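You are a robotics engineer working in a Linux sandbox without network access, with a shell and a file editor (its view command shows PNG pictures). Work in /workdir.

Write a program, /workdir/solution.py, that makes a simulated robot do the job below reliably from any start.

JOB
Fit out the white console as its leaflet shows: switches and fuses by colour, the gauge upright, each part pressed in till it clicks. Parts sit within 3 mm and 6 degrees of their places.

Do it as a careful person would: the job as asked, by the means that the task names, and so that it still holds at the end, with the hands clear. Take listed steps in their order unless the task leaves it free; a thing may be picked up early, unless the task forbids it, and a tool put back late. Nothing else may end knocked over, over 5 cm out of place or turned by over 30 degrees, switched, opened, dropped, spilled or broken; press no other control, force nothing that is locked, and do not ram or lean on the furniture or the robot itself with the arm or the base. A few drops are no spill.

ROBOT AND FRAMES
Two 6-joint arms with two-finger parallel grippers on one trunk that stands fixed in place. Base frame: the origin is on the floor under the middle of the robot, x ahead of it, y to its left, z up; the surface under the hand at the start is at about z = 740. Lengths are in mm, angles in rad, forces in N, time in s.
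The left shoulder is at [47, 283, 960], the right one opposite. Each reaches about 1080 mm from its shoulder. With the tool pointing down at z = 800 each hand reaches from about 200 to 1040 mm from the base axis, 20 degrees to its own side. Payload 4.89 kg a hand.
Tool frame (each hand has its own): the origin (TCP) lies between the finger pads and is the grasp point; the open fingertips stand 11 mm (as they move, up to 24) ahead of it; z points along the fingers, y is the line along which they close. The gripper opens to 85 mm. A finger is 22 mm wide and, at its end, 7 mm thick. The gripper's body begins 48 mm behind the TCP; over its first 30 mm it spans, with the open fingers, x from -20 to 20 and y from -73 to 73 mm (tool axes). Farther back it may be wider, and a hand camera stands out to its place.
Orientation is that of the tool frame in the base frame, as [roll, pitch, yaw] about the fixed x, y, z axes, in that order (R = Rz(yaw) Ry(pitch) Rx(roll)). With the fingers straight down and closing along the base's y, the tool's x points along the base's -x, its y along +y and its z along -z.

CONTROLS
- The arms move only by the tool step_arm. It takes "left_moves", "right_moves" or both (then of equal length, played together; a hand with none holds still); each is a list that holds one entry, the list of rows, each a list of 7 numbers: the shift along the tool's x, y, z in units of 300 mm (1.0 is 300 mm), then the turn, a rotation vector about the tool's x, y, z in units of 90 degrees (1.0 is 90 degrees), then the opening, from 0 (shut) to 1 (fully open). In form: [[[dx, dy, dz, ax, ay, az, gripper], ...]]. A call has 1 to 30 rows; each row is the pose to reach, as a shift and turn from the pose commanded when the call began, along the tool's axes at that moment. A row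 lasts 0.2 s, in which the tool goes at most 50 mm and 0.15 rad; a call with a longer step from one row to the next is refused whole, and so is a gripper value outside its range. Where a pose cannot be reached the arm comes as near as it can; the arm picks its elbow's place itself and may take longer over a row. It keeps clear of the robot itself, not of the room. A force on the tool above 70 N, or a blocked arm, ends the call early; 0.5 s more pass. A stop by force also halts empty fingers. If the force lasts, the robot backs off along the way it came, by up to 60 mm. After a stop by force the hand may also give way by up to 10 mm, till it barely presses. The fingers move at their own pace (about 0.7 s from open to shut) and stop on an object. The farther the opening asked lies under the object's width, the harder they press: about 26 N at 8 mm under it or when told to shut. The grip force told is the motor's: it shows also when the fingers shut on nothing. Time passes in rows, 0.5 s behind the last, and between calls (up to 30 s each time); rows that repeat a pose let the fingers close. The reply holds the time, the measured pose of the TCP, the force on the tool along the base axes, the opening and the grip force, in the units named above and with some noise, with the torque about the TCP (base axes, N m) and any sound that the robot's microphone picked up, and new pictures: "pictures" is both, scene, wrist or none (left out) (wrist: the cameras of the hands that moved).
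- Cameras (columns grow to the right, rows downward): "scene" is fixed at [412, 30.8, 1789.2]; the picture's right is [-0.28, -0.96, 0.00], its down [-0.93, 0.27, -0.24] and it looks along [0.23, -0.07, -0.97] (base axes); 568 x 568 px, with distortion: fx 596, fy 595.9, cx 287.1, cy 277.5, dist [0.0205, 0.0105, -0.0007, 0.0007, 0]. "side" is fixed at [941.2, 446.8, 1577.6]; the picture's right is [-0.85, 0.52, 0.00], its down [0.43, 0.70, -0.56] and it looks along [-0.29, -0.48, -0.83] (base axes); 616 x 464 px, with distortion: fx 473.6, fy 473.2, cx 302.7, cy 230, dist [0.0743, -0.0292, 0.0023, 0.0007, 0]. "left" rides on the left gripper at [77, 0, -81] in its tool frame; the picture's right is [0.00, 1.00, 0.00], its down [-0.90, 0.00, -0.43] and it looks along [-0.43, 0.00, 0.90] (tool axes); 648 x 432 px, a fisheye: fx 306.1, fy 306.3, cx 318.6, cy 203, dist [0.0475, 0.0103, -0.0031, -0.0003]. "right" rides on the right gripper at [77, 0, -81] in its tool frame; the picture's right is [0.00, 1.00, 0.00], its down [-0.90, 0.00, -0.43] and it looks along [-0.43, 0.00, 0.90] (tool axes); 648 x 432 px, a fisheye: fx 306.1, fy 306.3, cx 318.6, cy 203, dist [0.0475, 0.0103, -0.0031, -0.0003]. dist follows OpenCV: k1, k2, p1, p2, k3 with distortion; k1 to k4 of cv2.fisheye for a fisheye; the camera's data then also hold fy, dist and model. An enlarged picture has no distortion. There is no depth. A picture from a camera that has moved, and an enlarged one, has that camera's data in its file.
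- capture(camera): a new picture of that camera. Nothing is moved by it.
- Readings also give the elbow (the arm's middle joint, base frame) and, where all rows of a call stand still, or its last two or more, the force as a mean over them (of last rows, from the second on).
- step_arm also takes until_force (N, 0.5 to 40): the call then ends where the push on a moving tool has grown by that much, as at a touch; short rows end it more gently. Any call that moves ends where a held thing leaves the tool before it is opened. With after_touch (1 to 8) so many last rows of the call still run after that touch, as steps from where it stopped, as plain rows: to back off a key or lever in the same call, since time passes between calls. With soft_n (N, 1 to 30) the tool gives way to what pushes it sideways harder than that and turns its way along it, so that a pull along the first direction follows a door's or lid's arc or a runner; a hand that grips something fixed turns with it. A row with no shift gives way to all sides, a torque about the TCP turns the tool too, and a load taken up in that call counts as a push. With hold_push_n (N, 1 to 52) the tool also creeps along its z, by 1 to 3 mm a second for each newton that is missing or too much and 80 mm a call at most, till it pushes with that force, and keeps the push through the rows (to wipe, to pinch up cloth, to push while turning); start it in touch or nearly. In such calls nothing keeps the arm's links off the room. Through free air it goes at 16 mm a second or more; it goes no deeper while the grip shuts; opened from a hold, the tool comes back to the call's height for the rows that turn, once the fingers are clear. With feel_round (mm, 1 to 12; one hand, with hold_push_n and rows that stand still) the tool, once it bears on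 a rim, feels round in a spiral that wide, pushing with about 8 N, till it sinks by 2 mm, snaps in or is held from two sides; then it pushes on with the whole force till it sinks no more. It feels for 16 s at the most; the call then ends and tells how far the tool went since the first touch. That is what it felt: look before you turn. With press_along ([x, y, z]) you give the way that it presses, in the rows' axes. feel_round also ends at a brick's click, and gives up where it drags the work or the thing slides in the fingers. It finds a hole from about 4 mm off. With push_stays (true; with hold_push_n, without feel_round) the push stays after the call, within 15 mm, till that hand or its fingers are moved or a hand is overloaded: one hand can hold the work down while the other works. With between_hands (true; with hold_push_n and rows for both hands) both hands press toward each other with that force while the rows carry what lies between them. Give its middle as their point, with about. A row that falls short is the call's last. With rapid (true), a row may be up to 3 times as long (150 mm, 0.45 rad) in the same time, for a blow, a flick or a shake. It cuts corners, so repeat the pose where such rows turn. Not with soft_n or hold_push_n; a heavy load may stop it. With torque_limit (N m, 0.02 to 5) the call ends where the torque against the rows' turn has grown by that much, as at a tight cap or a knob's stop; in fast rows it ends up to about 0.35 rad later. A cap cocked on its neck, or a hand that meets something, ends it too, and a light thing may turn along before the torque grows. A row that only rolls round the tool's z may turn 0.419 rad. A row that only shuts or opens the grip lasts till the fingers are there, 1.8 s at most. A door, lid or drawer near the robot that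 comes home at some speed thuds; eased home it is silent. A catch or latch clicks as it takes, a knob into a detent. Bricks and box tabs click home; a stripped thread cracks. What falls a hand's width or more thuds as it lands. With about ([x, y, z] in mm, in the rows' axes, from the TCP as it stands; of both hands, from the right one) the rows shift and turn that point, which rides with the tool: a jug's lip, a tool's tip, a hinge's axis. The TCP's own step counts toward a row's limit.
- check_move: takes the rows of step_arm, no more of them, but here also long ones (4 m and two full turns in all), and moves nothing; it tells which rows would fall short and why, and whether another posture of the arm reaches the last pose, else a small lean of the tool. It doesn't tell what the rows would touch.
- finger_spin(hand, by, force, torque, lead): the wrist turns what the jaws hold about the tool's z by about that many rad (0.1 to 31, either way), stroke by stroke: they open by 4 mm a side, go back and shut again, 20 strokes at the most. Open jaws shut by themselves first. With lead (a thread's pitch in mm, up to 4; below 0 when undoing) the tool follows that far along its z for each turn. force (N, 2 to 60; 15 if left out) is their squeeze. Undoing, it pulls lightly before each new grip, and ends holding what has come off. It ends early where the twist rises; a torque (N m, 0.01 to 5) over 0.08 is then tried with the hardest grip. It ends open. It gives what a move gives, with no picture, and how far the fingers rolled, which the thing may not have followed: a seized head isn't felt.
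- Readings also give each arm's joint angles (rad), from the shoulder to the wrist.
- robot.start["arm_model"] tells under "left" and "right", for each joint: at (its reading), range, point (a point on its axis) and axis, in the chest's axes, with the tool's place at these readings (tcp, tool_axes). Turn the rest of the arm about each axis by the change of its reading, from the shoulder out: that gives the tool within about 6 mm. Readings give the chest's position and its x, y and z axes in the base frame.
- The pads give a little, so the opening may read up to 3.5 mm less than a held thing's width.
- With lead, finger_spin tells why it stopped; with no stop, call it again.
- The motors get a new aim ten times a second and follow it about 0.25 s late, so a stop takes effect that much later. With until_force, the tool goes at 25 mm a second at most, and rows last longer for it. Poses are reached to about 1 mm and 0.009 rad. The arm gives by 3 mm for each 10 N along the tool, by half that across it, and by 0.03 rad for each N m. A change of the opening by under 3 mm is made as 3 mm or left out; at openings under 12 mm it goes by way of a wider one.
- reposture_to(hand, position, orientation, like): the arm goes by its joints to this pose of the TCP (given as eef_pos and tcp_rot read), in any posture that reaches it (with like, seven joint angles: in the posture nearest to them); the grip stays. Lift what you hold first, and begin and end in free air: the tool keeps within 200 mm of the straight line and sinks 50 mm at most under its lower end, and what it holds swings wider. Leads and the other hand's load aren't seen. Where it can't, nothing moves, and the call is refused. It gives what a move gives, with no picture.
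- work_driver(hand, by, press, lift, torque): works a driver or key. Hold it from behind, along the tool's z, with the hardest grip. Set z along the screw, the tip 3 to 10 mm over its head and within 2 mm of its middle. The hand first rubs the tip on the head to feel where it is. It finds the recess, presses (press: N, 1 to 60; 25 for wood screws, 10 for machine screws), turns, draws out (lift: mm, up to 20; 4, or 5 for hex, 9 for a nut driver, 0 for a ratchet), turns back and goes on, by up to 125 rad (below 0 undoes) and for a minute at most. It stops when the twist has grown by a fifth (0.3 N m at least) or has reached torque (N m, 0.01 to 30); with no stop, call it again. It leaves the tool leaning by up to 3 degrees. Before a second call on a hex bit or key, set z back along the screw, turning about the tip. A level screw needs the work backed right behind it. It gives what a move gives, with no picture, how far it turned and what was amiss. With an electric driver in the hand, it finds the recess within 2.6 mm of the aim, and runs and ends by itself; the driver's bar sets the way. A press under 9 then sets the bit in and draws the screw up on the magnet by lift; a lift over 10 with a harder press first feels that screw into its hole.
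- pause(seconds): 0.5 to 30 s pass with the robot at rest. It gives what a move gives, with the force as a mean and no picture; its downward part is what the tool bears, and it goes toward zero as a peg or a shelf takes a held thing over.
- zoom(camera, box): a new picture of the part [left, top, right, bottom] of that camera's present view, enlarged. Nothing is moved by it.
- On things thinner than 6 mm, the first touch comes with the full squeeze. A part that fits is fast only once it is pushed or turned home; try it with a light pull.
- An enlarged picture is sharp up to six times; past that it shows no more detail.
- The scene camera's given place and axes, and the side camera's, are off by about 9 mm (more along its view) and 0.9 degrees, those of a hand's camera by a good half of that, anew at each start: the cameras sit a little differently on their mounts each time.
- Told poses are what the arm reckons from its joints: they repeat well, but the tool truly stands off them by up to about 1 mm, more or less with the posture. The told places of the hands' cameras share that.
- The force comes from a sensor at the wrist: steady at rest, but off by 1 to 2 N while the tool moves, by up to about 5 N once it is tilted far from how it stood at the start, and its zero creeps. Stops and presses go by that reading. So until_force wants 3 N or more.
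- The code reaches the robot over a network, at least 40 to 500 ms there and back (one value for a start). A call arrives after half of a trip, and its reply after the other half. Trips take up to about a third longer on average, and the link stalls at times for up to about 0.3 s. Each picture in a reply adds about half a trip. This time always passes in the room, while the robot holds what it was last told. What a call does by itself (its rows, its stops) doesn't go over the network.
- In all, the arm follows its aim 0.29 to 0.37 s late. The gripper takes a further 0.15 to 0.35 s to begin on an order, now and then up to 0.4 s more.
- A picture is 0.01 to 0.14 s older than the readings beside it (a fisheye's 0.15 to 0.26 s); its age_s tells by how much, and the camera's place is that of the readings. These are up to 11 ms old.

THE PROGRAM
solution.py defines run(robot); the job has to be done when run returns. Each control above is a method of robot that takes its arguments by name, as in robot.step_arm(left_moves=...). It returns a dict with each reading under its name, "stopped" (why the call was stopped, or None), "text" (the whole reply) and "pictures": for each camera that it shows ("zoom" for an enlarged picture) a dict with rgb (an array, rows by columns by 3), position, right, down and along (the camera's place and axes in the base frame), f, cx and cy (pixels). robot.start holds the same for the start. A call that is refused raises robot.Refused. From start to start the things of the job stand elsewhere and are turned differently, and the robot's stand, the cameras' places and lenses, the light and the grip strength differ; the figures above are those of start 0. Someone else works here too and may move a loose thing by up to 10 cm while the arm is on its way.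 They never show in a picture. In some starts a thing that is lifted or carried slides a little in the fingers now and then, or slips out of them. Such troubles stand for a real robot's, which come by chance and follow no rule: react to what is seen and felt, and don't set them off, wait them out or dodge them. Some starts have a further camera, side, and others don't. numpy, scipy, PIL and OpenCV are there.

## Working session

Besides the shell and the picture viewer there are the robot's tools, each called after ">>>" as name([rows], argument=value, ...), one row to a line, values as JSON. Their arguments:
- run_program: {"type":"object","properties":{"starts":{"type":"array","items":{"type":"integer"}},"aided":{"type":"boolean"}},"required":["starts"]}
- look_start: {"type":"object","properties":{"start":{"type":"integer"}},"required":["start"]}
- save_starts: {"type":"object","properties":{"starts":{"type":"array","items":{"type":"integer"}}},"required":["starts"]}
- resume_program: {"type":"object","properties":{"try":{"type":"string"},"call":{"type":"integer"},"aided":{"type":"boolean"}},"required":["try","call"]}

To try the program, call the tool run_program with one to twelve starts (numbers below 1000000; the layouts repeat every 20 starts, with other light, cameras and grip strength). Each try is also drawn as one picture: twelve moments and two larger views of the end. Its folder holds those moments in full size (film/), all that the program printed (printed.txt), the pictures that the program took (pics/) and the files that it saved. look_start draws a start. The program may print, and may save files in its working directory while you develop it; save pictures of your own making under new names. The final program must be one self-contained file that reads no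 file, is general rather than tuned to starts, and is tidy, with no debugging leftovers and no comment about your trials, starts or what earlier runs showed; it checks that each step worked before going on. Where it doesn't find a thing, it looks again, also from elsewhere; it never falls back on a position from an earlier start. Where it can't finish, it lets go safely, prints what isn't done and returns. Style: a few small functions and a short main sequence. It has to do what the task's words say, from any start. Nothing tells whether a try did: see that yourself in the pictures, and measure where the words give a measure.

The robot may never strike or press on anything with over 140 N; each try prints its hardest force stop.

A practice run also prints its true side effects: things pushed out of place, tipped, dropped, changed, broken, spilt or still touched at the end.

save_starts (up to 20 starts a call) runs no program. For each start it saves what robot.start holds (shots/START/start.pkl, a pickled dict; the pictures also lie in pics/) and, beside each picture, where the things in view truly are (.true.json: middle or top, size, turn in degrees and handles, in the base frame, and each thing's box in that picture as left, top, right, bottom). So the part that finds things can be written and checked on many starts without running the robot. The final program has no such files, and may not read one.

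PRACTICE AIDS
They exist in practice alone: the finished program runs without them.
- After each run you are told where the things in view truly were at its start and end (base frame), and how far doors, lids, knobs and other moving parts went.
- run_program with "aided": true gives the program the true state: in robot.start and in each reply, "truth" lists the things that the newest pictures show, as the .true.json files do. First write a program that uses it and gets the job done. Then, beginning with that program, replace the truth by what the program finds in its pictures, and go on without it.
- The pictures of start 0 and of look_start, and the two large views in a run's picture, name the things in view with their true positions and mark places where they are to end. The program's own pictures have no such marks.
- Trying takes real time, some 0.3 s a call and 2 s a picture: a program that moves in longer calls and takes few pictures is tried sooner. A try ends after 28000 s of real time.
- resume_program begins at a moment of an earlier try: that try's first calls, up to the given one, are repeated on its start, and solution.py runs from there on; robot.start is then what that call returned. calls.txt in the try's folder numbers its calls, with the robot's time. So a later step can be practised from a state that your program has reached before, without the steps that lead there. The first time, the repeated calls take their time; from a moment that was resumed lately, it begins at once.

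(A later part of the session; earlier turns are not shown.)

>>> run_program(starts=[25,26,27,29,31,32,34,35,37,38], aided=true)

```text
start 25: the program ran to its end; ended at 221 s after 99 calls; force stops 0; side effects: none; picture: runs/007_start25/film.png
truly, at the start (base frame, mm): green rocker switch middle [724.0, 227.0, 757.0], turned -92.0 degrees; white rocker switch middle [543.0, 146.0, 752.0], turned -77.0 degrees; red rocker switch middle [694.0, 301.0, 752.0], turned 60.0 degrees; blue rocker switch middle [593.0, 326.0, 752.0], turned -103.0 degrees; yellow rocker switch middle [596.0, 419.0, 752.0], turned 59.0 degrees; red fuse middle [892.0, 215.0, 742.0], turned 98.0 degrees; purple fuse middle [851.0, 201.0, 742.0], turned 54.0 degrees; blue fuse middle [750.0, 308.0, 742.0], turned -89.0 degrees; yellow fuse middle [869.0, 299.0, 742.0], turned 146.0 degrees; green fuse middle [838.0, 245.0, 746.0], turned 138.0 degrees; volt gauge middle [807.0, -165.0, 755.0], turned -4.0 degrees; black power outlet middle [528.0, 43.0, 756.0], turned 109.0 degrees; blue dust cap middle [737.0, -183.0, 750.0], turned 146.0 degrees; orange horn button middle [465.0, -219.0, 757.0], turned 178.0 degrees; grey battery switch middle [727.0, -378.0, 763.0], turned 18.0 degrees; red battery key middle [471.0, -136.0, 748.0], turned 141.0 degrees
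truly, at the end (base frame, mm): green rocker switch middle [724.0, 227.0, 757.0], turned -92.0 degrees; white rocker switch middle [543.0, 146.0, 752.0], turned -77.0 degrees; red rocker switch middle [694.0, 301.0, 752.0], turned 60.0 degrees; blue rocker switch middle [593.0, 326.0, 752.0], turned -103.0 degrees; yellow rocker switch middle [596.0, 419.0, 752.0], turned 59.0 degrees; red fuse middle [892.0, 215.0, 742.0], turned 98.0 degrees; purple fuse middle [851.0, 201.0, 742.0], turned 54.0 degrees; blue fuse middle [750.0, 308.0, 742.0], turned -89.0 degrees; yellow fuse middle [869.0, 299.0, 742.0], turned 146.0 degrees; green fuse middle [838.0, 245.0, 746.0], turned 138.0 degrees; volt gauge middle [807.0, -165.0, 755.0], turned -4.0 degrees; black power outlet middle [528.0, 43.0, 756.0], turned 109.0 degrees; blue dust cap middle [737.0, -183.0, 750.0], turned 146.0 degrees; orange horn button middle [465.0, -219.0, 757.0], turned 178.0 degrees; grey battery switch middle [727.0, -378.0, 763.0], turned 18.0 degrees; red battery key middle [471.0, -136.0, 748.0], turned 141.0 degrees
left 0.995 [728.79  35.27 779.23] [1.02 1.01 0.97] [ 70.61   2.17 -80.49]
right 0.99125 [728.85  33.27 780.13] [1.02 1.01 0.98] [ 75.06   1.12 -88.28]

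start 26: the program ran to its end; ended at 258 s after 99 calls; force stops 0; side effects: none; picture: runs/007_start26/film.png
truly, at the start (base frame, mm): green rocker switch middle [650.0, 163.0, 752.0], turned 33.0 degrees; white rocker switch middle [442.0, 132.0, 752.0], turned 153.0 degrees; red rocker switch middle [604.0, 261.0, 752.0], turned 149.0 degrees; blue rocker switch middle [576.0, 194.0, 757.0], turned -112.0 degrees; yellow rocker switch middle [503.0, 315.0, 752.0], turned -39.0 degrees; red fuse middle [748.0, 363.0, 742.0], turned 30.0 degrees; purple fuse middle [792.0, 115.0, 742.0], turned 68.0 degrees; blue fuse middle [728.0, 273.0, 742.0], turned 70.0 degrees; yellow fuse middle [841.0, 341.0, 742.0], turned 80.0 degrees; green fuse middle [774.0, 195.0, 742.0], turned -74.0 degrees; volt gauge middle [763.0, -214.0, 755.0], turned 15.0 degrees; black power outlet middle [429.0, -195.0, 756.0], turned 133.0 degrees; blue dust cap middle [776.0, -146.0, 750.0], turned 118.0 degrees; orange horn button middle [527.0, -280.0, 757.0], turned -88.0 degrees; grey battery switch middle [826.0, -285.0, 763.0], turned -27.0 degrees; red battery key middle [438.0, -53.0, 748.0], turned 39.0 degrees
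truly, at the end (base frame, mm): green rocker switch middle [650.0, 163.0, 752.0], turned 33.0 degrees; white rocker switch middle [442.0, 132.0, 752.0], turned 153.0 degrees; red rocker switch middle [604.0, 261.0, 752.0], turned 149.0 degrees; blue rocker switch middle [576.0, 194.0, 757.0], turned -112.0 degrees; yellow rocker switch middle [503.0, 315.0, 752.0], turned -39.0 degrees; red fuse middle [748.0, 363.0, 742.0], turned 30.0 degrees; purple fuse middle [792.0, 115.0, 742.0], turned 68.0 degrees; blue fuse middle [728.0, 273.0, 742.0], turned 70.0 degrees; yellow fuse middle [841.0, 341.0, 742.0], turned 80.0 degrees; green fuse middle [774.0, 195.0, 742.0], turned -74.0 degrees; volt gauge middle [763.0, -214.0, 755.0], turned 15.0 degrees; black power outlet middle [429.0, -195.0, 756.0], turned 133.0 degrees; blue dust cap middle [776.0, -146.0, 750.0], turned 118.0 degrees; orange horn button middle [527.0, -280.0, 757.0], turned -88.0 degrees; grey battery switch middle [826.0, -285.0, 763.0], turned -27.0 degrees; red battery key middle [438.0, -53.0, 748.0], turned 39.0 degrees
left 0.99625 [629.3  -15.73 779.15] [0.97 1.01 1.02] [ 84.14  -0.05 -83.39]
right 0.9925 [629.08 -15.84 780.21] [1.04 1.   0.96] [ 80.18   0.31 -83.52]

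start 27: the program ran to its end; ended at 217 s after 99 calls; force stops 0; side effects: none; picture: runs/007_start27/film.png
truly, at the start (base frame, mm): green rocker switch middle [647.0, 267.0, 752.0], turned 2.0 degrees; white rocker switch middle [533.0, 283.0, 752.0], turned 158.0 degrees; red rocker switch middle [607.0, 369.0, 757.0], turned -105.0 degrees; blue rocker switch middle [462.0, 303.0, 752.0], turned -40.0 degrees; yellow rocker switch middle [611.0, 433.0, 752.0], turned -74.0 degrees; red fuse middle [598.0, 309.0, 742.0], turned -164.0 degrees; purple fuse middle [768.0, 156.0, 742.0], turned 151.0 degrees; blue fuse middle [669.0, 375.0, 742.0], turned 147.0 degrees; yellow fuse middle [916.0, 430.0, 742.0], turned -4.0 degrees; green fuse middle [769.0, 261.0, 742.0], turned -58.0 degrees; volt gauge middle [719.0, -186.0, 755.0], turned 101.0 degrees; black power outlet middle [464.0, 64.0, 756.0], turned 135.0 degrees; blue dust cap middle [546.0, -107.0, 750.0], turned -78.0 degrees; orange horn button middle [637.0, -118.0, 757.0], turned -106.0 degrees; grey battery switch middle [748.0, -265.0, 763.0], turned 166.0 degrees; red battery key middle [654.0, -296.0, 748.0], turned 108.0 degrees
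truly, at the end (base frame, mm): green rocker switch middle [647.0, 267.0, 752.0], turned 2.0 degrees; white rocker switch middle [533.0, 283.0, 752.0], turned 158.0 degrees; red rocker switch middle [607.0, 369.0, 757.0], turned -105.0 degrees; blue rocker switch middle [462.0, 303.0, 752.0], turned -40.0 degrees; yellow rocker switch middle [611.0, 433.0, 752.0], turned -74.0 degrees; red fuse middle [598.0, 309.0, 742.0], turned -164.0 degrees; purple fuse middle [768.0, 156.0, 742.0], turned 151.0 degrees; blue fuse middle [669.0, 375.0, 742.0], turned 147.0 degrees; yellow fuse middle [916.0, 430.0, 742.0], turned -4.0 degrees; green fuse middle [769.0, 261.0, 742.0], turned -58.0 degrees; volt gauge middle [719.0, -186.0, 755.0], turned 101.0 degrees; black power outlet middle [464.0, 64.0, 756.0], turned 135.0 degrees; blue dust cap middle [546.0, -107.0, 750.0], turned -78.0 degrees; orange horn button middle [637.0, -118.0, 757.0], turned -106.0 degrees; grey battery switch middle [748.0, -265.0, 763.0], turned 166.0 degrees; red battery key middle [654.0, -296.0, 748.0], turned 108.0 degrees
left 0.99 [629.52  83.54 780.76] [1.   1.02 0.98] [ 75.56  -0.61 -77.81]
right 0.98875 [628.68  84.09 779.97] [1.01 1.   0.98] [ 81.57  -2.44 -86.36]

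start 29: the program ran to its end; ended at 215 s after 99 calls; force stops 0; side effects: none; picture: runs/007_start29/film.png
truly, at the start (base frame, mm): green rocker switch middle [632.0, 303.0, 752.0], turned -102.0 degrees; white rocker switch middle [346.0, 243.0, 752.0], turned -140.0 degrees; red rocker switch middle [509.0, 335.0, 757.0], turned -106.0 degrees; blue rocker switch middle [415.0, 315.0, 752.0], turned 58.0 degrees; yellow rocker switch middle [544.0, 493.0, 752.0], turned -23.0 degrees; red fuse middle [743.0, 474.0, 744.0], turned -35.0 degrees; purple fuse middle [645.0, 364.0, 742.0], turned -79.0 degrees; blue fuse middle [710.0, 405.0, 762.0], turned -90.0 degrees; yellow fuse middle [619.0, 473.0, 742.0], turned 27.0 degrees; green fuse middle [784.0, 317.0, 742.0], turned -136.0 degrees; volt gauge middle [695.0, -80.0, 755.0], turned -11.0 degrees; black power outlet middle [794.0, -58.0, 756.0], turned 167.0 degrees; blue dust cap middle [472.0, 115.0, 750.0], turned 11.0 degrees; orange horn button middle [595.0, -243.0, 757.0], turned 78.0 degrees; grey battery switch middle [572.0, -98.0, 763.0], turned 171.0 degrees; red battery key middle [828.0, -132.0, 748.0], turned 143.0 degrees
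truly, at the end (base frame, mm): green rocker switch middle [632.0, 303.0, 752.0], turned -102.0 degrees; white rocker switch middle [346.0, 243.0, 752.0], turned -140.0 degrees; red rocker switch middle [509.0, 335.0, 757.0], turned -106.0 degrees; blue rocker switch middle [415.0, 315.0, 752.0], turned 58.0 degrees; yellow rocker switch middle [544.0, 493.0, 752.0], turned -23.0 degrees; red fuse middle [743.0, 474.0, 744.0], turned -35.0 degrees; purple fuse middle [645.0, 364.0, 742.0], turned -79.0 degrees; blue fuse middle [710.0, 405.0, 762.0], turned -90.0 degrees; yellow fuse middle [619.0, 473.0, 742.0], turned 27.0 degrees; green fuse middle [784.0, 317.0, 742.0], turned -136.0 degrees; volt gauge middle [695.0, -80.0, 755.0], turned -11.0 degrees; black power outlet middle [794.0, -58.0, 756.0], turned 167.0 degrees; blue dust cap middle [472.0, 115.0, 750.0], turned 11.0 degrees; orange horn button middle [595.0, -243.0, 757.0], turned 78.0 degrees; grey battery switch middle [572.0, -98.0, 763.0], turned 171.0 degrees; red battery key middle [828.0, -132.0, 748.0], turned 143.0 degrees
left 0.99625 [629.03 134.18 779.63] [1.02 1.   0.99] [ 77.53  -1.11 -82.29]
right 0.98375 [628.63 135.29 779.4 ] [1.01 1.   1.  ] [ 77.44   0.5  -84.18]

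start 31: the program ran to its end; ended at 202 s after 99 calls; force stops 0; side effects: none; picture: runs/007_start31/film.png
truly, at the start (base frame, mm): green rocker switch middle [731.0, 247.0, 757.0], turned -94.0 degrees; white rocker switch middle [534.0, 158.0, 752.0], turned 17.0 degrees; red rocker switch middle [621.0, 235.0, 757.0], turned -115.0 degrees; blue rocker switch middle [681.0, 330.0, 752.0], turned 170.0 degrees; yellow rocker switch middle [532.0, 277.0, 752.0], turned 148.0 degrees; red fuse middle [978.0, 346.0, 742.0], turned 80.0 degrees; purple fuse middle [855.0, 194.0, 742.0], turned 4.0 degrees; blue fuse middle [832.0, 284.0, 748.0], turned -69.0 degrees; yellow fuse middle [677.0, 259.0, 742.0], turned 145.0 degrees; green fuse middle [878.0, 291.0, 742.0], turned -26.0 degrees; volt gauge middle [833.0, -263.0, 755.0], turned 180.0 degrees; black power outlet middle [647.0, -208.0, 756.0], turned 169.0 degrees; blue dust cap middle [570.0, -59.0, 750.0], turned 122.0 degrees; orange horn button middle [903.0, -251.0, 757.0], turned 119.0 degrees; grey battery switch middle [692.0, -376.0, 763.0], turned 155.0 degrees; red battery key middle [544.0, 36.0, 748.0], turned -108.0 degrees
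truly, at the end (base frame, mm): green rocker switch middle [731.0, 247.0, 757.0], turned -94.0 degrees; white rocker switch middle [534.0, 158.0, 752.0], turned 17.0 degrees; red rocker switch middle [621.0, 235.0, 757.0], turned -115.0 degrees; blue rocker switch middle [681.0, 330.0, 752.0], turned 170.0 degrees; yellow rocker switch middle [532.0, 277.0, 752.0], turned 148.0 degrees; red fuse middle [978.0, 346.0, 742.0], turned 80.0 degrees; purple fuse middle [855.0, 194.0, 742.0], turned 4.0 degrees; blue fuse middle [832.0, 284.0, 748.0], turned -69.0 degrees; yellow fuse middle [677.0, 259.0, 742.0], turned 145.0 degrees; green fuse middle [878.0, 291.0, 742.0], turned -26.0 degrees; volt gauge middle [833.0, -263.0, 755.0], turned 180.0 degrees; black power outlet middle [647.0, -208.0, 756.0], turned 169.0 degrees; blue dust cap middle [570.0, -59.0, 750.0], turned 122.0 degrees; orange horn button middle [903.0, -251.0, 757.0], turned 119.0 degrees; grey battery switch middle [692.0, -376.0, 763.0], turned 155.0 degrees; red battery key middle [544.0, 36.0, 748.0], turned -108.0 degrees
left 0.99 [728.88  33.31 780.46] [1.03 1.01 0.96] [ 73.03   0.02 -83.48]
right 0.9875 [729.42  34.05 781.14] [1.04 1.01 0.95] [ 81.38   1.79 -84.8 ]

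start 32: the program ran to its end; ended at 198 s after 99 calls; force stops 0; side effects: none; picture: runs/007_start32/film.png
truly, at the start (base frame, mm): green rocker switch middle [688.0, 214.0, 757.0], turned -90.0 degrees; white rocker switch middle [496.0, 93.0, 752.0], turned 23.0 degrees; red rocker switch middle [639.0, 287.0, 752.0], turned 115.0 degrees; blue rocker switch middle [602.0, 202.0, 752.0], turned -92.0 degrees; yellow rocker switch middle [511.0, 250.0, 752.0], turned 58.0 degrees; red fuse middle [699.0, 316.0, 742.0], turned 150.0 degrees; purple fuse middle [823.0, 22.0, 742.0], turned 7.0 degrees; blue fuse middle [794.0, 248.0, 749.0], turned 108.0 degrees; yellow fuse middle [898.0, 257.0, 742.0], turned 74.0 degrees; green fuse middle [802.0, 204.0, 742.0], turned 17.0 degrees; volt gauge middle [819.0, -209.0, 755.0], turned 84.0 degrees; black power outlet middle [752.0, -400.0, 756.0], turned -67.0 degrees; blue dust cap middle [462.0, -82.0, 750.0], turned -129.0 degrees; orange horn button middle [497.0, -197.0, 757.0], turned 104.0 degrees; grey battery switch middle [811.0, -299.0, 763.0], turned -109.0 degrees; red battery key middle [526.0, -80.0, 748.0], turned -30.0 degrees
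truly, at the end (base frame, mm): green rocker switch middle [688.0, 214.0, 757.0], turned -90.0 degrees; white rocker switch middle [496.0, 93.0, 752.0], turned 23.0 degrees; red rocker switch middle [639.0, 287.0, 752.0], turned 115.0 degrees; blue rocker switch middle [602.0, 202.0, 752.0], turned -92.0 degrees; yellow rocker switch middle [511.0, 250.0, 752.0], turned 58.0 degrees; red fuse middle [699.0, 316.0, 742.0], turned 150.0 degrees; purple fuse middle [823.0, 22.0, 742.0], turned 7.0 degrees; blue fuse middle [794.0, 248.0, 749.0], turned 108.0 degrees; yellow fuse middle [898.0, 257.0, 742.0], turned 74.0 degrees; green fuse middle [802.0, 204.0, 742.0], turned 17.0 degrees; volt gauge middle [819.0, -209.0, 755.0], turned 84.0 degrees; black power outlet middle [752.0, -400.0, 756.0], turned -67.0 degrees; blue dust cap middle [462.0, -82.0, 750.0], turned -129.0 degrees; orange horn button middle [497.0, -197.0, 757.0], turned 104.0 degrees; grey battery switch middle [811.0, -299.0, 763.0], turned -109.0 degrees; red battery key middle [526.0, -80.0, 748.0], turned -30.0 degrees
left 0.99625 [679.22 -15.48 780.37] [1.01 1.   0.99] [ 76.07   0.95 -73.73]
right 0.99375 [679.08 -15.41 780.85] [1.03 1.01 0.96] [ 84.55  -0.8  -87.77]

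start 34: the program ran to its end; ended at 212 s after 99 calls; force stops 0; side effects: none; picture: runs/007_start34/film.png
truly, at the start (base frame, mm): green rocker switch middle [494.0, 164.0, 752.0], turned 66.0 degrees; white rocker switch middle [482.0, -21.0, 752.0], turned 81.0 degrees; red rocker switch middle [613.0, 213.0, 757.0], turned -51.0 degrees; blue rocker switch middle [445.0, 242.0, 752.0], turned -108.0 degrees; yellow rocker switch middle [499.0, 307.0, 752.0], turned -93.0 degrees; red fuse middle [660.0, 332.0, 745.0], turned -99.0 degrees; purple fuse middle [772.0, 117.0, 742.0], turned -56.0 degrees; blue fuse middle [691.0, 267.0, 762.0], turned -88.0 degrees; yellow fuse middle [689.0, 306.0, 762.0], turned -88.0 degrees; green fuse middle [766.0, 221.0, 742.0], turned 26.0 degrees; volt gauge middle [664.0, -233.0, 755.0], turned 89.0 degrees; black power outlet middle [492.0, -202.0, 756.0], turned 133.0 degrees; blue dust cap middle [546.0, -277.0, 750.0], turned -171.0 degrees; orange horn button middle [762.0, -77.0, 757.0], turned 121.0 degrees; grey battery switch middle [795.0, -387.0, 763.0], turned -44.0 degrees; red battery key middle [463.0, -283.0, 748.0], turned 75.0 degrees
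truly, at the end (base frame, mm): green rocker switch middle [494.0, 164.0, 752.0], turned 66.0 degrees; white rocker switch middle [482.0, -21.0, 752.0], turned 81.0 degrees; red rocker switch middle [613.0, 213.0, 757.0], turned -51.0 degrees; blue rocker switch middle [445.0, 242.0, 752.0], turned -108.0 degrees; yellow rocker switch middle [499.0, 307.0, 752.0], turned -93.0 degrees; red fuse middle [660.0, 332.0, 745.0], turned -99.0 degrees; purple fuse middle [772.0, 117.0, 742.0], turned -56.0 degrees; blue fuse middle [691.0, 267.0, 762.0], turned -88.0 degrees; yellow fuse middle [689.0, 306.0, 762.0], turned -88.0 degrees; green fuse middle [766.0, 221.0, 742.0], turned 26.0 degrees; volt gauge middle [664.0, -233.0, 755.0], turned 89.0 degrees; black power outlet middle [492.0, -202.0, 756.0], turned 133.0 degrees; blue dust cap middle [546.0, -277.0, 750.0], turned -171.0 degrees; orange horn button middle [762.0, -77.0, 757.0], turned 121.0 degrees; grey battery switch middle [795.0, -387.0, 763.0], turned -44.0 degrees; red battery key middle [463.0, -283.0, 748.0], turned 75.0 degrees
left 0.99125 [628.89 -15.94 780.37] [1.02 1.02 0.96] [ 74.86  -3.99 -91.89]
right 0.9925 [629.45 -16.5  779.9 ] [1.02 1.   0.98] [ 81.4   -3.19 -77.52]

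start 35: the program ran to its end; ended at 218 s after 99 calls; force stops 0; side effects: none; picture: runs/007_start35/film.png
truly, at the start (base frame, mm): green rocker switch middle [744.0, 333.0, 752.0], turned 30.0 degrees; white rocker switch middle [555.0, 278.0, 752.0], turned 30.0 degrees; red rocker switch middle [610.0, 403.0, 752.0], turned -149.0 degrees; blue rocker switch middle [706.0, 431.0, 752.0], turned 65.0 degrees; yellow rocker switch middle [566.0, 492.0, 752.0], turned -12.0 degrees; red fuse middle [943.0, 382.0, 742.0], turned 79.0 degrees; purple fuse middle [827.0, 292.0, 742.0], turned -89.0 degrees; blue fuse middle [989.0, 377.0, 742.0], turned -110.0 degrees; yellow fuse middle [906.0, 459.0, 742.0], turned -48.0 degrees; green fuse middle [872.0, 346.0, 742.0], turned -111.0 degrees; volt gauge middle [684.0, -72.0, 755.0], turned -146.0 degrees; black power outlet middle [886.0, 38.0, 756.0], turned 149.0 degrees; blue dust cap middle [896.0, -132.0, 750.0], turned -6.0 degrees; orange horn button middle [590.0, 174.0, 757.0], turned -31.0 degrees; grey battery switch middle [824.0, -119.0, 763.0], turned -9.0 degrees; red battery key middle [751.0, -80.0, 748.0], turned 21.0 degrees
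truly, at the end (base frame, mm): green rocker switch middle [744.0, 333.0, 752.0], turned 30.0 degrees; white rocker switch middle [555.0, 278.0, 752.0], turned 30.0 degrees; red rocker switch middle [610.0, 403.0, 752.0], turned -149.0 degrees; blue rocker switch middle [706.0, 431.0, 752.0], turned 65.0 degrees; yellow rocker switch middle [566.0, 492.0, 752.0], turned -12.0 degrees; red fuse middle [943.0, 382.0, 742.0], turned 79.0 degrees; purple fuse middle [827.0, 292.0, 742.0], turned -89.0 degrees; blue fuse middle [989.0, 377.0, 742.0], turned -110.0 degrees; yellow fuse middle [906.0, 459.0, 742.0], turned -48.0 degrees; green fuse middle [872.0, 346.0, 742.0], turned -111.0 degrees; volt gauge middle [684.0, -72.0, 755.0], turned -146.0 degrees; black power outlet middle [886.0, 38.0, 756.0], turned 149.0 degrees; blue dust cap middle [896.0, -132.0, 750.0], turned -6.0 degrees; orange horn button middle [590.0, 174.0, 757.0], turned -31.0 degrees; grey battery switch middle [824.0, -119.0, 763.0], turned -9.0 degrees; red battery key middle [751.0, -80.0, 748.0], turned 21.0 degrees
left 0.995 [728.87 134.11 780.04] [1.02 1.   0.98] [ 75.81  -5.51 -80.91]
right 0.99625 [729.06 133.41 779.44] [0.98 1.   1.02] [ 80.28   5.61 -82.23]

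start 37: the program ran to its end; ended at 223 s after 99 calls; force stops 0; side effects: none; picture: runs/007_start37/film.png
truly, at the start (base frame, mm): green rocker switch middle [636.0, 186.0, 752.0], turned -176.0 degrees; white rocker switch middle [539.0, 144.0, 752.0], turned -135.0 degrees; red rocker switch middle [652.0, 254.0, 757.0], turned -85.0 degrees; blue rocker switch middle [561.0, 232.0, 752.0], turned 15.0 degrees; yellow rocker switch middle [591.0, 302.0, 752.0], turned -78.0 degrees; red fuse middle [773.0, 317.0, 762.0], turned -94.0 degrees; purple fuse middle [698.0, 175.0, 742.0], turned 28.0 degrees; blue fuse middle [824.0, 251.0, 742.0], turned -7.0 degrees; yellow fuse middle [744.0, 315.0, 745.0], turned -90.0 degrees; green fuse middle [705.0, 262.0, 742.0], turned -68.0 degrees; volt gauge middle [659.0, -237.0, 755.0], turned 27.0 degrees; black power outlet middle [492.0, 7.0, 756.0], turned 35.0 degrees; blue dust cap middle [808.0, -152.0, 750.0], turned 42.0 degrees; orange horn button middle [499.0, -149.0, 757.0], turned 40.0 degrees; grey battery switch middle [897.0, -317.0, 763.0], turned -13.0 degrees; red battery key middle [504.0, -342.0, 748.0], turned -179.0 degrees
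truly, at the end (base frame, mm): green rocker switch middle [636.0, 186.0, 752.0], turned -176.0 degrees; white rocker switch middle [539.0, 144.0, 752.0], turned -135.0 degrees; red rocker switch middle [652.0, 254.0, 757.0], turned -85.0 degrees; blue rocker switch middle [561.0, 232.0, 752.0], turned 15.0 degrees; yellow rocker switch middle [591.0, 302.0, 752.0], turned -78.0 degrees; red fuse middle [773.0, 317.0, 762.0], turned -94.0 degrees; purple fuse middle [698.0, 175.0, 742.0], turned 28.0 degrees; blue fuse middle [824.0, 251.0, 742.0], turned -7.0 degrees; yellow fuse middle [744.0, 315.0, 745.0], turned -90.0 degrees; green fuse middle [705.0, 262.0, 742.0], turned -68.0 degrees; volt gauge middle [659.0, -237.0, 755.0], turned 27.0 degrees; black power outlet middle [492.0, 7.0, 756.0], turned 35.0 degrees; blue dust cap middle [808.0, -152.0, 750.0], turned 42.0 degrees; orange horn button middle [499.0, -149.0, 757.0], turned 40.0 degrees; grey battery switch middle [897.0, -317.0, 763.0], turned -13.0 degrees; red battery key middle [504.0, -342.0, 748.0], turned -179.0 degrees
left 0.9925 [678.6  -16.15 779.72] [1.05 1.01 0.95] [ 80.52   1.91 -81.16]
right 0.99375 [679.62 -16.41 780.  ] [1.03 1.02 0.95] [ 81.24  -4.44 -85.15]

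start 38: the program ran to its end; ended at 205 s after 99 calls; force stops 0; side effects: none; picture: runs/007_start38/film.png
truly, at the start (base frame, mm): green rocker switch middle [734.0, 191.0, 752.0], turned 157.0 degrees; white rocker switch middle [581.0, 141.0, 752.0], turned 71.0 degrees; red rocker switch middle [733.0, 298.0, 752.0], turned -88.0 degrees; blue rocker switch middle [624.0, 214.0, 757.0], turned -72.0 degrees; yellow rocker switch middle [674.0, 303.0, 752.0], turned -95.0 degrees; red fuse middle [810.0, 295.0, 762.0], turned -90.0 degrees; purple fuse middle [847.0, 85.0, 749.0], turned 86.0 degrees; blue fuse middle [769.0, 257.0, 742.0], turned 96.0 degrees; yellow fuse middle [783.0, 312.0, 745.0], turned -89.0 degrees; green fuse middle [911.0, 210.0, 742.0], turned 26.0 degrees; volt gauge middle [810.0, -239.0, 755.0], turned -94.0 degrees; black power outlet middle [873.0, -348.0, 756.0], turned -16.0 degrees; blue dust cap middle [765.0, -389.0, 750.0], turned -95.0 degrees; orange horn button middle [724.0, -224.0, 757.0], turned -151.0 degrees; grey battery switch middle [790.0, -320.0, 763.0], turned 14.0 degrees; red battery key middle [594.0, -219.0, 748.0], turned -166.0 degrees
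truly, at the end (base frame, mm): green rocker switch middle [734.0, 191.0, 752.0], turned 157.0 degrees; white rocker switch middle [581.0, 141.0, 752.0], turned 71.0 degrees; red rocker switch middle [733.0, 298.0, 752.0], turned -88.0 degrees; blue rocker switch middle [624.0, 214.0, 757.0], turned -72.0 degrees; yellow rocker switch middle [674.0, 303.0, 752.0], turned -95.0 degrees; red fuse middle [810.0, 295.0, 762.0], turned -90.0 degrees; purple fuse middle [847.0, 85.0, 749.0], turned 86.0 degrees; blue fuse middle [769.0, 257.0, 742.0], turned 96.0 degrees; yellow fuse middle [783.0, 312.0, 745.0], turned -89.0 degrees; green fuse middle [911.0, 210.0, 742.0], turned 26.0 degrees; volt gauge middle [810.0, -239.0, 755.0], turned -94.0 degrees; black power outlet middle [873.0, -348.0, 756.0], turned -16.0 degrees; blue dust cap middle [765.0, -389.0, 750.0], turned -95.0 degrees; orange horn button middle [724.0, -224.0, 757.0], turned -151.0 degrees; grey battery switch middle [790.0, -320.0, 763.0], turned 14.0 degrees; red battery key middle [594.0, -219.0, 748.0], turned -166.0 degrees
left 0.99875 [728.93 -15.91 780.39] [1.03 1.01 0.96] [ 76.7   -2.23 -75.29]
right 0.9925 [729.17 -15.83 780.3 ] [1.01 1.01 0.98] [ 78.53  -1.46 -92.31]
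```

```bash
cd /workdir; ls dev tmp runs; cat dev/build.sh; cat dev/p0_head.py dev/p1_geo.py dev/p2_parts.py
```

```text
dev:
__pycache__
base.py
build.sh
e1.py
e2.py
e3.py
e4.py
p0_head.py
p1_geo.py
p2_parts.py
p3_view.py
p4_hand.py
p5_cal.py
sol.py

runs:
002_start0
003_start0
004_start0
005_start0
006_start21
006_start23
007_start25
007_start26
007_start27
007_start29
007_start31
007_start32
007_start34
007_start35
007_start37
007_start38

tmp:
Ks.pkl
a.png
b.png
c.png
cal0.py
cal1.py
dims.py
f1.py
k.py
m.py
m0.png
m1.png
m2.png
m3.png
mont.py
t.py
#!/bin/bash
cd /workdir; cat dev/p[0-9]*.py > dev/sol.py
"""Fit out the helm console as its leaflet shows."""
import itertools
import math
from dataclasses import dataclass, field

import cv2
import numpy as np
from numpy.linalg import inv, norm
from scipy.spatial import ConvexHull
from scipy.spatial.transform import Rotation


# ---------------------------------------------------------------- geometry

def pose(rotation=None, place=(0, 0, 0)):
    T = np.eye(4)
    if rotation is not None:
        T[:3, :3] = rotation
    T[:3, 3] = place
    return T


def shift(x=0.0, y=0.0, z=0.0):
    return pose(None, (x, y, z))


def turn(axis, degrees):
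    return pose(Rotation.from_euler(axis, degrees, degrees=True).as_matrix())


def spin(vector):
    return pose(Rotation.from_rotvec(vector).as_matrix())


def twist(x):
    """The pose given by a shift and a rotation vector."""
    return shift(*x[:3]) @ spin(x[3:6])


def untwist(T):
    return np.r_[T[:3, 3], Rotation.from_matrix(T[:3, :3]).as_rotvec()]


def about(point, motion):
    """The motion, with its centre moved to the point."""
    return shift(*point) @ motion @ shift(*-np.asarray(point))


def apply(T, points):
    return np.asarray(points, float) @ T[:3, :3].T + T[:3, 3]


def unit(v):
    return v / (norm(v, axis=-1, keepdims=True) + 1e-12)


def angle(a, b):
    return math.degrees(math.acos(np.clip(unit(np.asarray(a, float)) @ unit(np.asarray(b, float)), -1, 1)))


def swing(a, b):
    """The rotation vector of the shortest turn from direction a to direction b."""
    return unit(np.cross(a, b)) * math.radians(angle(a, b))


def grid(xs, ys):
    x, y = np.meshgrid(xs, ys)
    return np.stack([x, y, 0 * x], -1)


UP = np.array([0.0, 0.0, 1.0])
DOWN = turn("y", 180)


class Solid:
    """A convex body of one paint."""

    def __init__(self, paint, points):
        hull = ConvexHull(points)
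        self.paint = paint
        self.points = hull.points[hull.vertices]
        self.planes = np.unique(hull.equations.round(4), axis=0)

    def entry(self, eye, rays):
        """How far each ray from the eye runs till it meets the body (inf if it misses)."""
        slope = rays @ self.planes[:, :3].T + 1e-12
        t = -(self.planes[:, :3] @ eye + self.planes[:, 3]) / slope
        near = np.where(slope < 0, t, 0).max(1)
        return np.where(near < np.where(slope > 0, t, np.inf).min(1), near, np.inf)


def block(paint, *levels, x=0.0):
    """A body through rectangles given as (width, depth, z)."""
    return Solid(paint, [(x + i * w / 2, j * d / 2, z) for w, d, z in levels for i in (-1, 1) for j in (-1, 1)])


def lathe(paint, *levels):
    """A body through circles given as (diameter, z)."""
    turns = np.arange(28) * math.pi / 14
    return Solid(paint, [(d / 2 * math.cos(a), d / 2 * math.sin(a), z) for d, z in levels for a in turns])


def prism(paint, width, *outline):
    """A body of that width along x, with an outline given as (y, z)."""
    return Solid(paint, [(i * width / 2, y, z) for y, z in outline for i in (-1, 1)])


def cast(solids, eye, rays):
    """For each ray, the index of the solid that it meets first (-1 for none) and the distance."""
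    depth = np.array([s.entry(eye, rays) for s in solids])
    nearest = depth.min(0)
    return np.where(np.isfinite(nearest), depth.argmin(0), -1), nearest


# ---------------------------------------------------------------- the console and its parts

@dataclass
class Kind:
    """A sort of part. Its frame sits under the stem, z runs up to the head."""
    shape: object           # makes the solids, given the part's colour
    height: float
    stem: float             # how much of it goes into the console
    head: tuple             # the grip from above: axis to close along (None: any), width, z of the fingertips
    ends: tuple = None      # the grip while it lies: axis to close along, width, z of the fingers' middle
    rest: tuple = None      # how it lies: its turn about that axis, the height of its middle


def fuse_shape(colour):
    blades = [block("metal", (3, 0.8, 0), (5.2, 0.8, 1.5), (5.2, 0.8, 6.5), x=x) for x in (-4.6, 4.6)]
    return [block(colour, (18.6, 4, 6.5), (18.6, 4, 16.8)), block(colour, (19, 5, 16.8), (19, 5, 19)), *blades]


def rocker_shape(colour):
    paddle = [prism(colour, 21.8, (0, 22.6), (0, 30.6), (s * 17.5, 34.2), (s * 19.5, 32.6), (s * 19.5, 22.6))
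              for s in (-1, 1)]
    return [block("black", (17.6, 33.6, 0), (21, 36.3, 3), (21, 36.3, 20)),
            block("black", (22.4, 40.8, 20), (23.8, 42, 21.3), (22.4, 40.8, 22.6)), *paddle]


def barrel():
    return lathe("black", (25.6, 0), (28.3, 2.5), (28.3, 20))


def gauge_shape(colour):
    rim = [(16.2 * math.sin(a), 16.2 * math.cos(a)) for a in np.radians(np.linspace(-104, 104, 17))]
    foot = [(16.2 * math.sin(a), 16.2 * math.cos(a)) for a in np.radians(np.linspace(104, 256, 13))]
    dial = [Solid(paint, [(x, y, z) for x, y in edge for z in (31, 31.1)])
            for paint, edge in ((colour, rim), ("black", foot))]
    return [barrel(), lathe("metal", (37, 20), (37, 29.5), (34, 31)), *dial]


def outlet_shape(colour):
    return [barrel(), lathe(colour, (35.8, 20), (35.8, 31.3), (34.6, 32)), lathe("metal", (22.7, 32), (22.7, 32.1))]


def horn_shape(colour):
    return [barrel(), lathe(colour, (34.8, 20), (34.8, 28.3), (32, 29.7)), lathe(colour, (23, 29.7), (23, 33.5), (9, 35))]


def battery_shape(colour):
    return [lathe(colour, (33.2, 0), (36.2, 3), (36.2, 22)), lathe(colour, (48, 22), (48, 31), (45, 32.3)),
            lathe(colour, (22, 32.3), (22, 46.2), (20.6, 47)), lathe("black", (12.5, 47), (12.5, 47.1))]


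def key_shape(colour):
    return [lathe(colour, (8.1, 0), (10.8, 2.5), (10.8, 13)), lathe(colour, (18, 13), (18, 17)),
            block(colour, (16.6, 5.8, 17), (33.6, 5.8, 24.2), (33.6, 5.8, 33.3), (31, 5.8, 34.8))]


def cap_shape(colour):
    return [lathe(colour, (17.3, 0), (20.3, 2.4), (20.3, 8)), lathe(colour, (27, 8), (27, 18.1), (24, 19.5))]


FUSE = Kind(fuse_shape, 19, 9, ("y", 5, 14), ("x", 18.6, 1.3), (87, 2.3))
ROCKER = Kind(rocker_shape, 34.2, 20, ("x", 21.8, 24), ("y", 36.3, 7), (84, 11.4))
KEY = Kind(key_shape, 34.8, 13, ("y", 5.8, 20), ("x", 33.6, 24), (109, 8.5))
GAUGE = Kind(gauge_shape, 31, 20, (None, 37, 21.5))
OUTLET = Kind(outlet_shape, 32, 20, (None, 35.8, 22))
HORN = Kind(horn_shape, 35, 20, (None, 34.8, 21.5))
BATTERY = Kind(battery_shape, 47, 22, (None, 22, 33.5))
CAP = Kind(cap_shape, 19.5, 8, (None, 27, 9.5))

# The console's frame lies on its top: x to the right, y away from the user.
CONSOLE_HEIGHT = 40
COLUMNS = [-100 + 37 * i for i in range(5)]
SLOTS = [(x, -45, 23.3, 39) for x in COLUMNS] + [(x, 10, 21.9, 7.7) for x in COLUMNS]
BORES = [(-91, 58, 15.65), (-26, 58, 15.65), (39, 58, 15.65), (101, -6, 19.35)]
```

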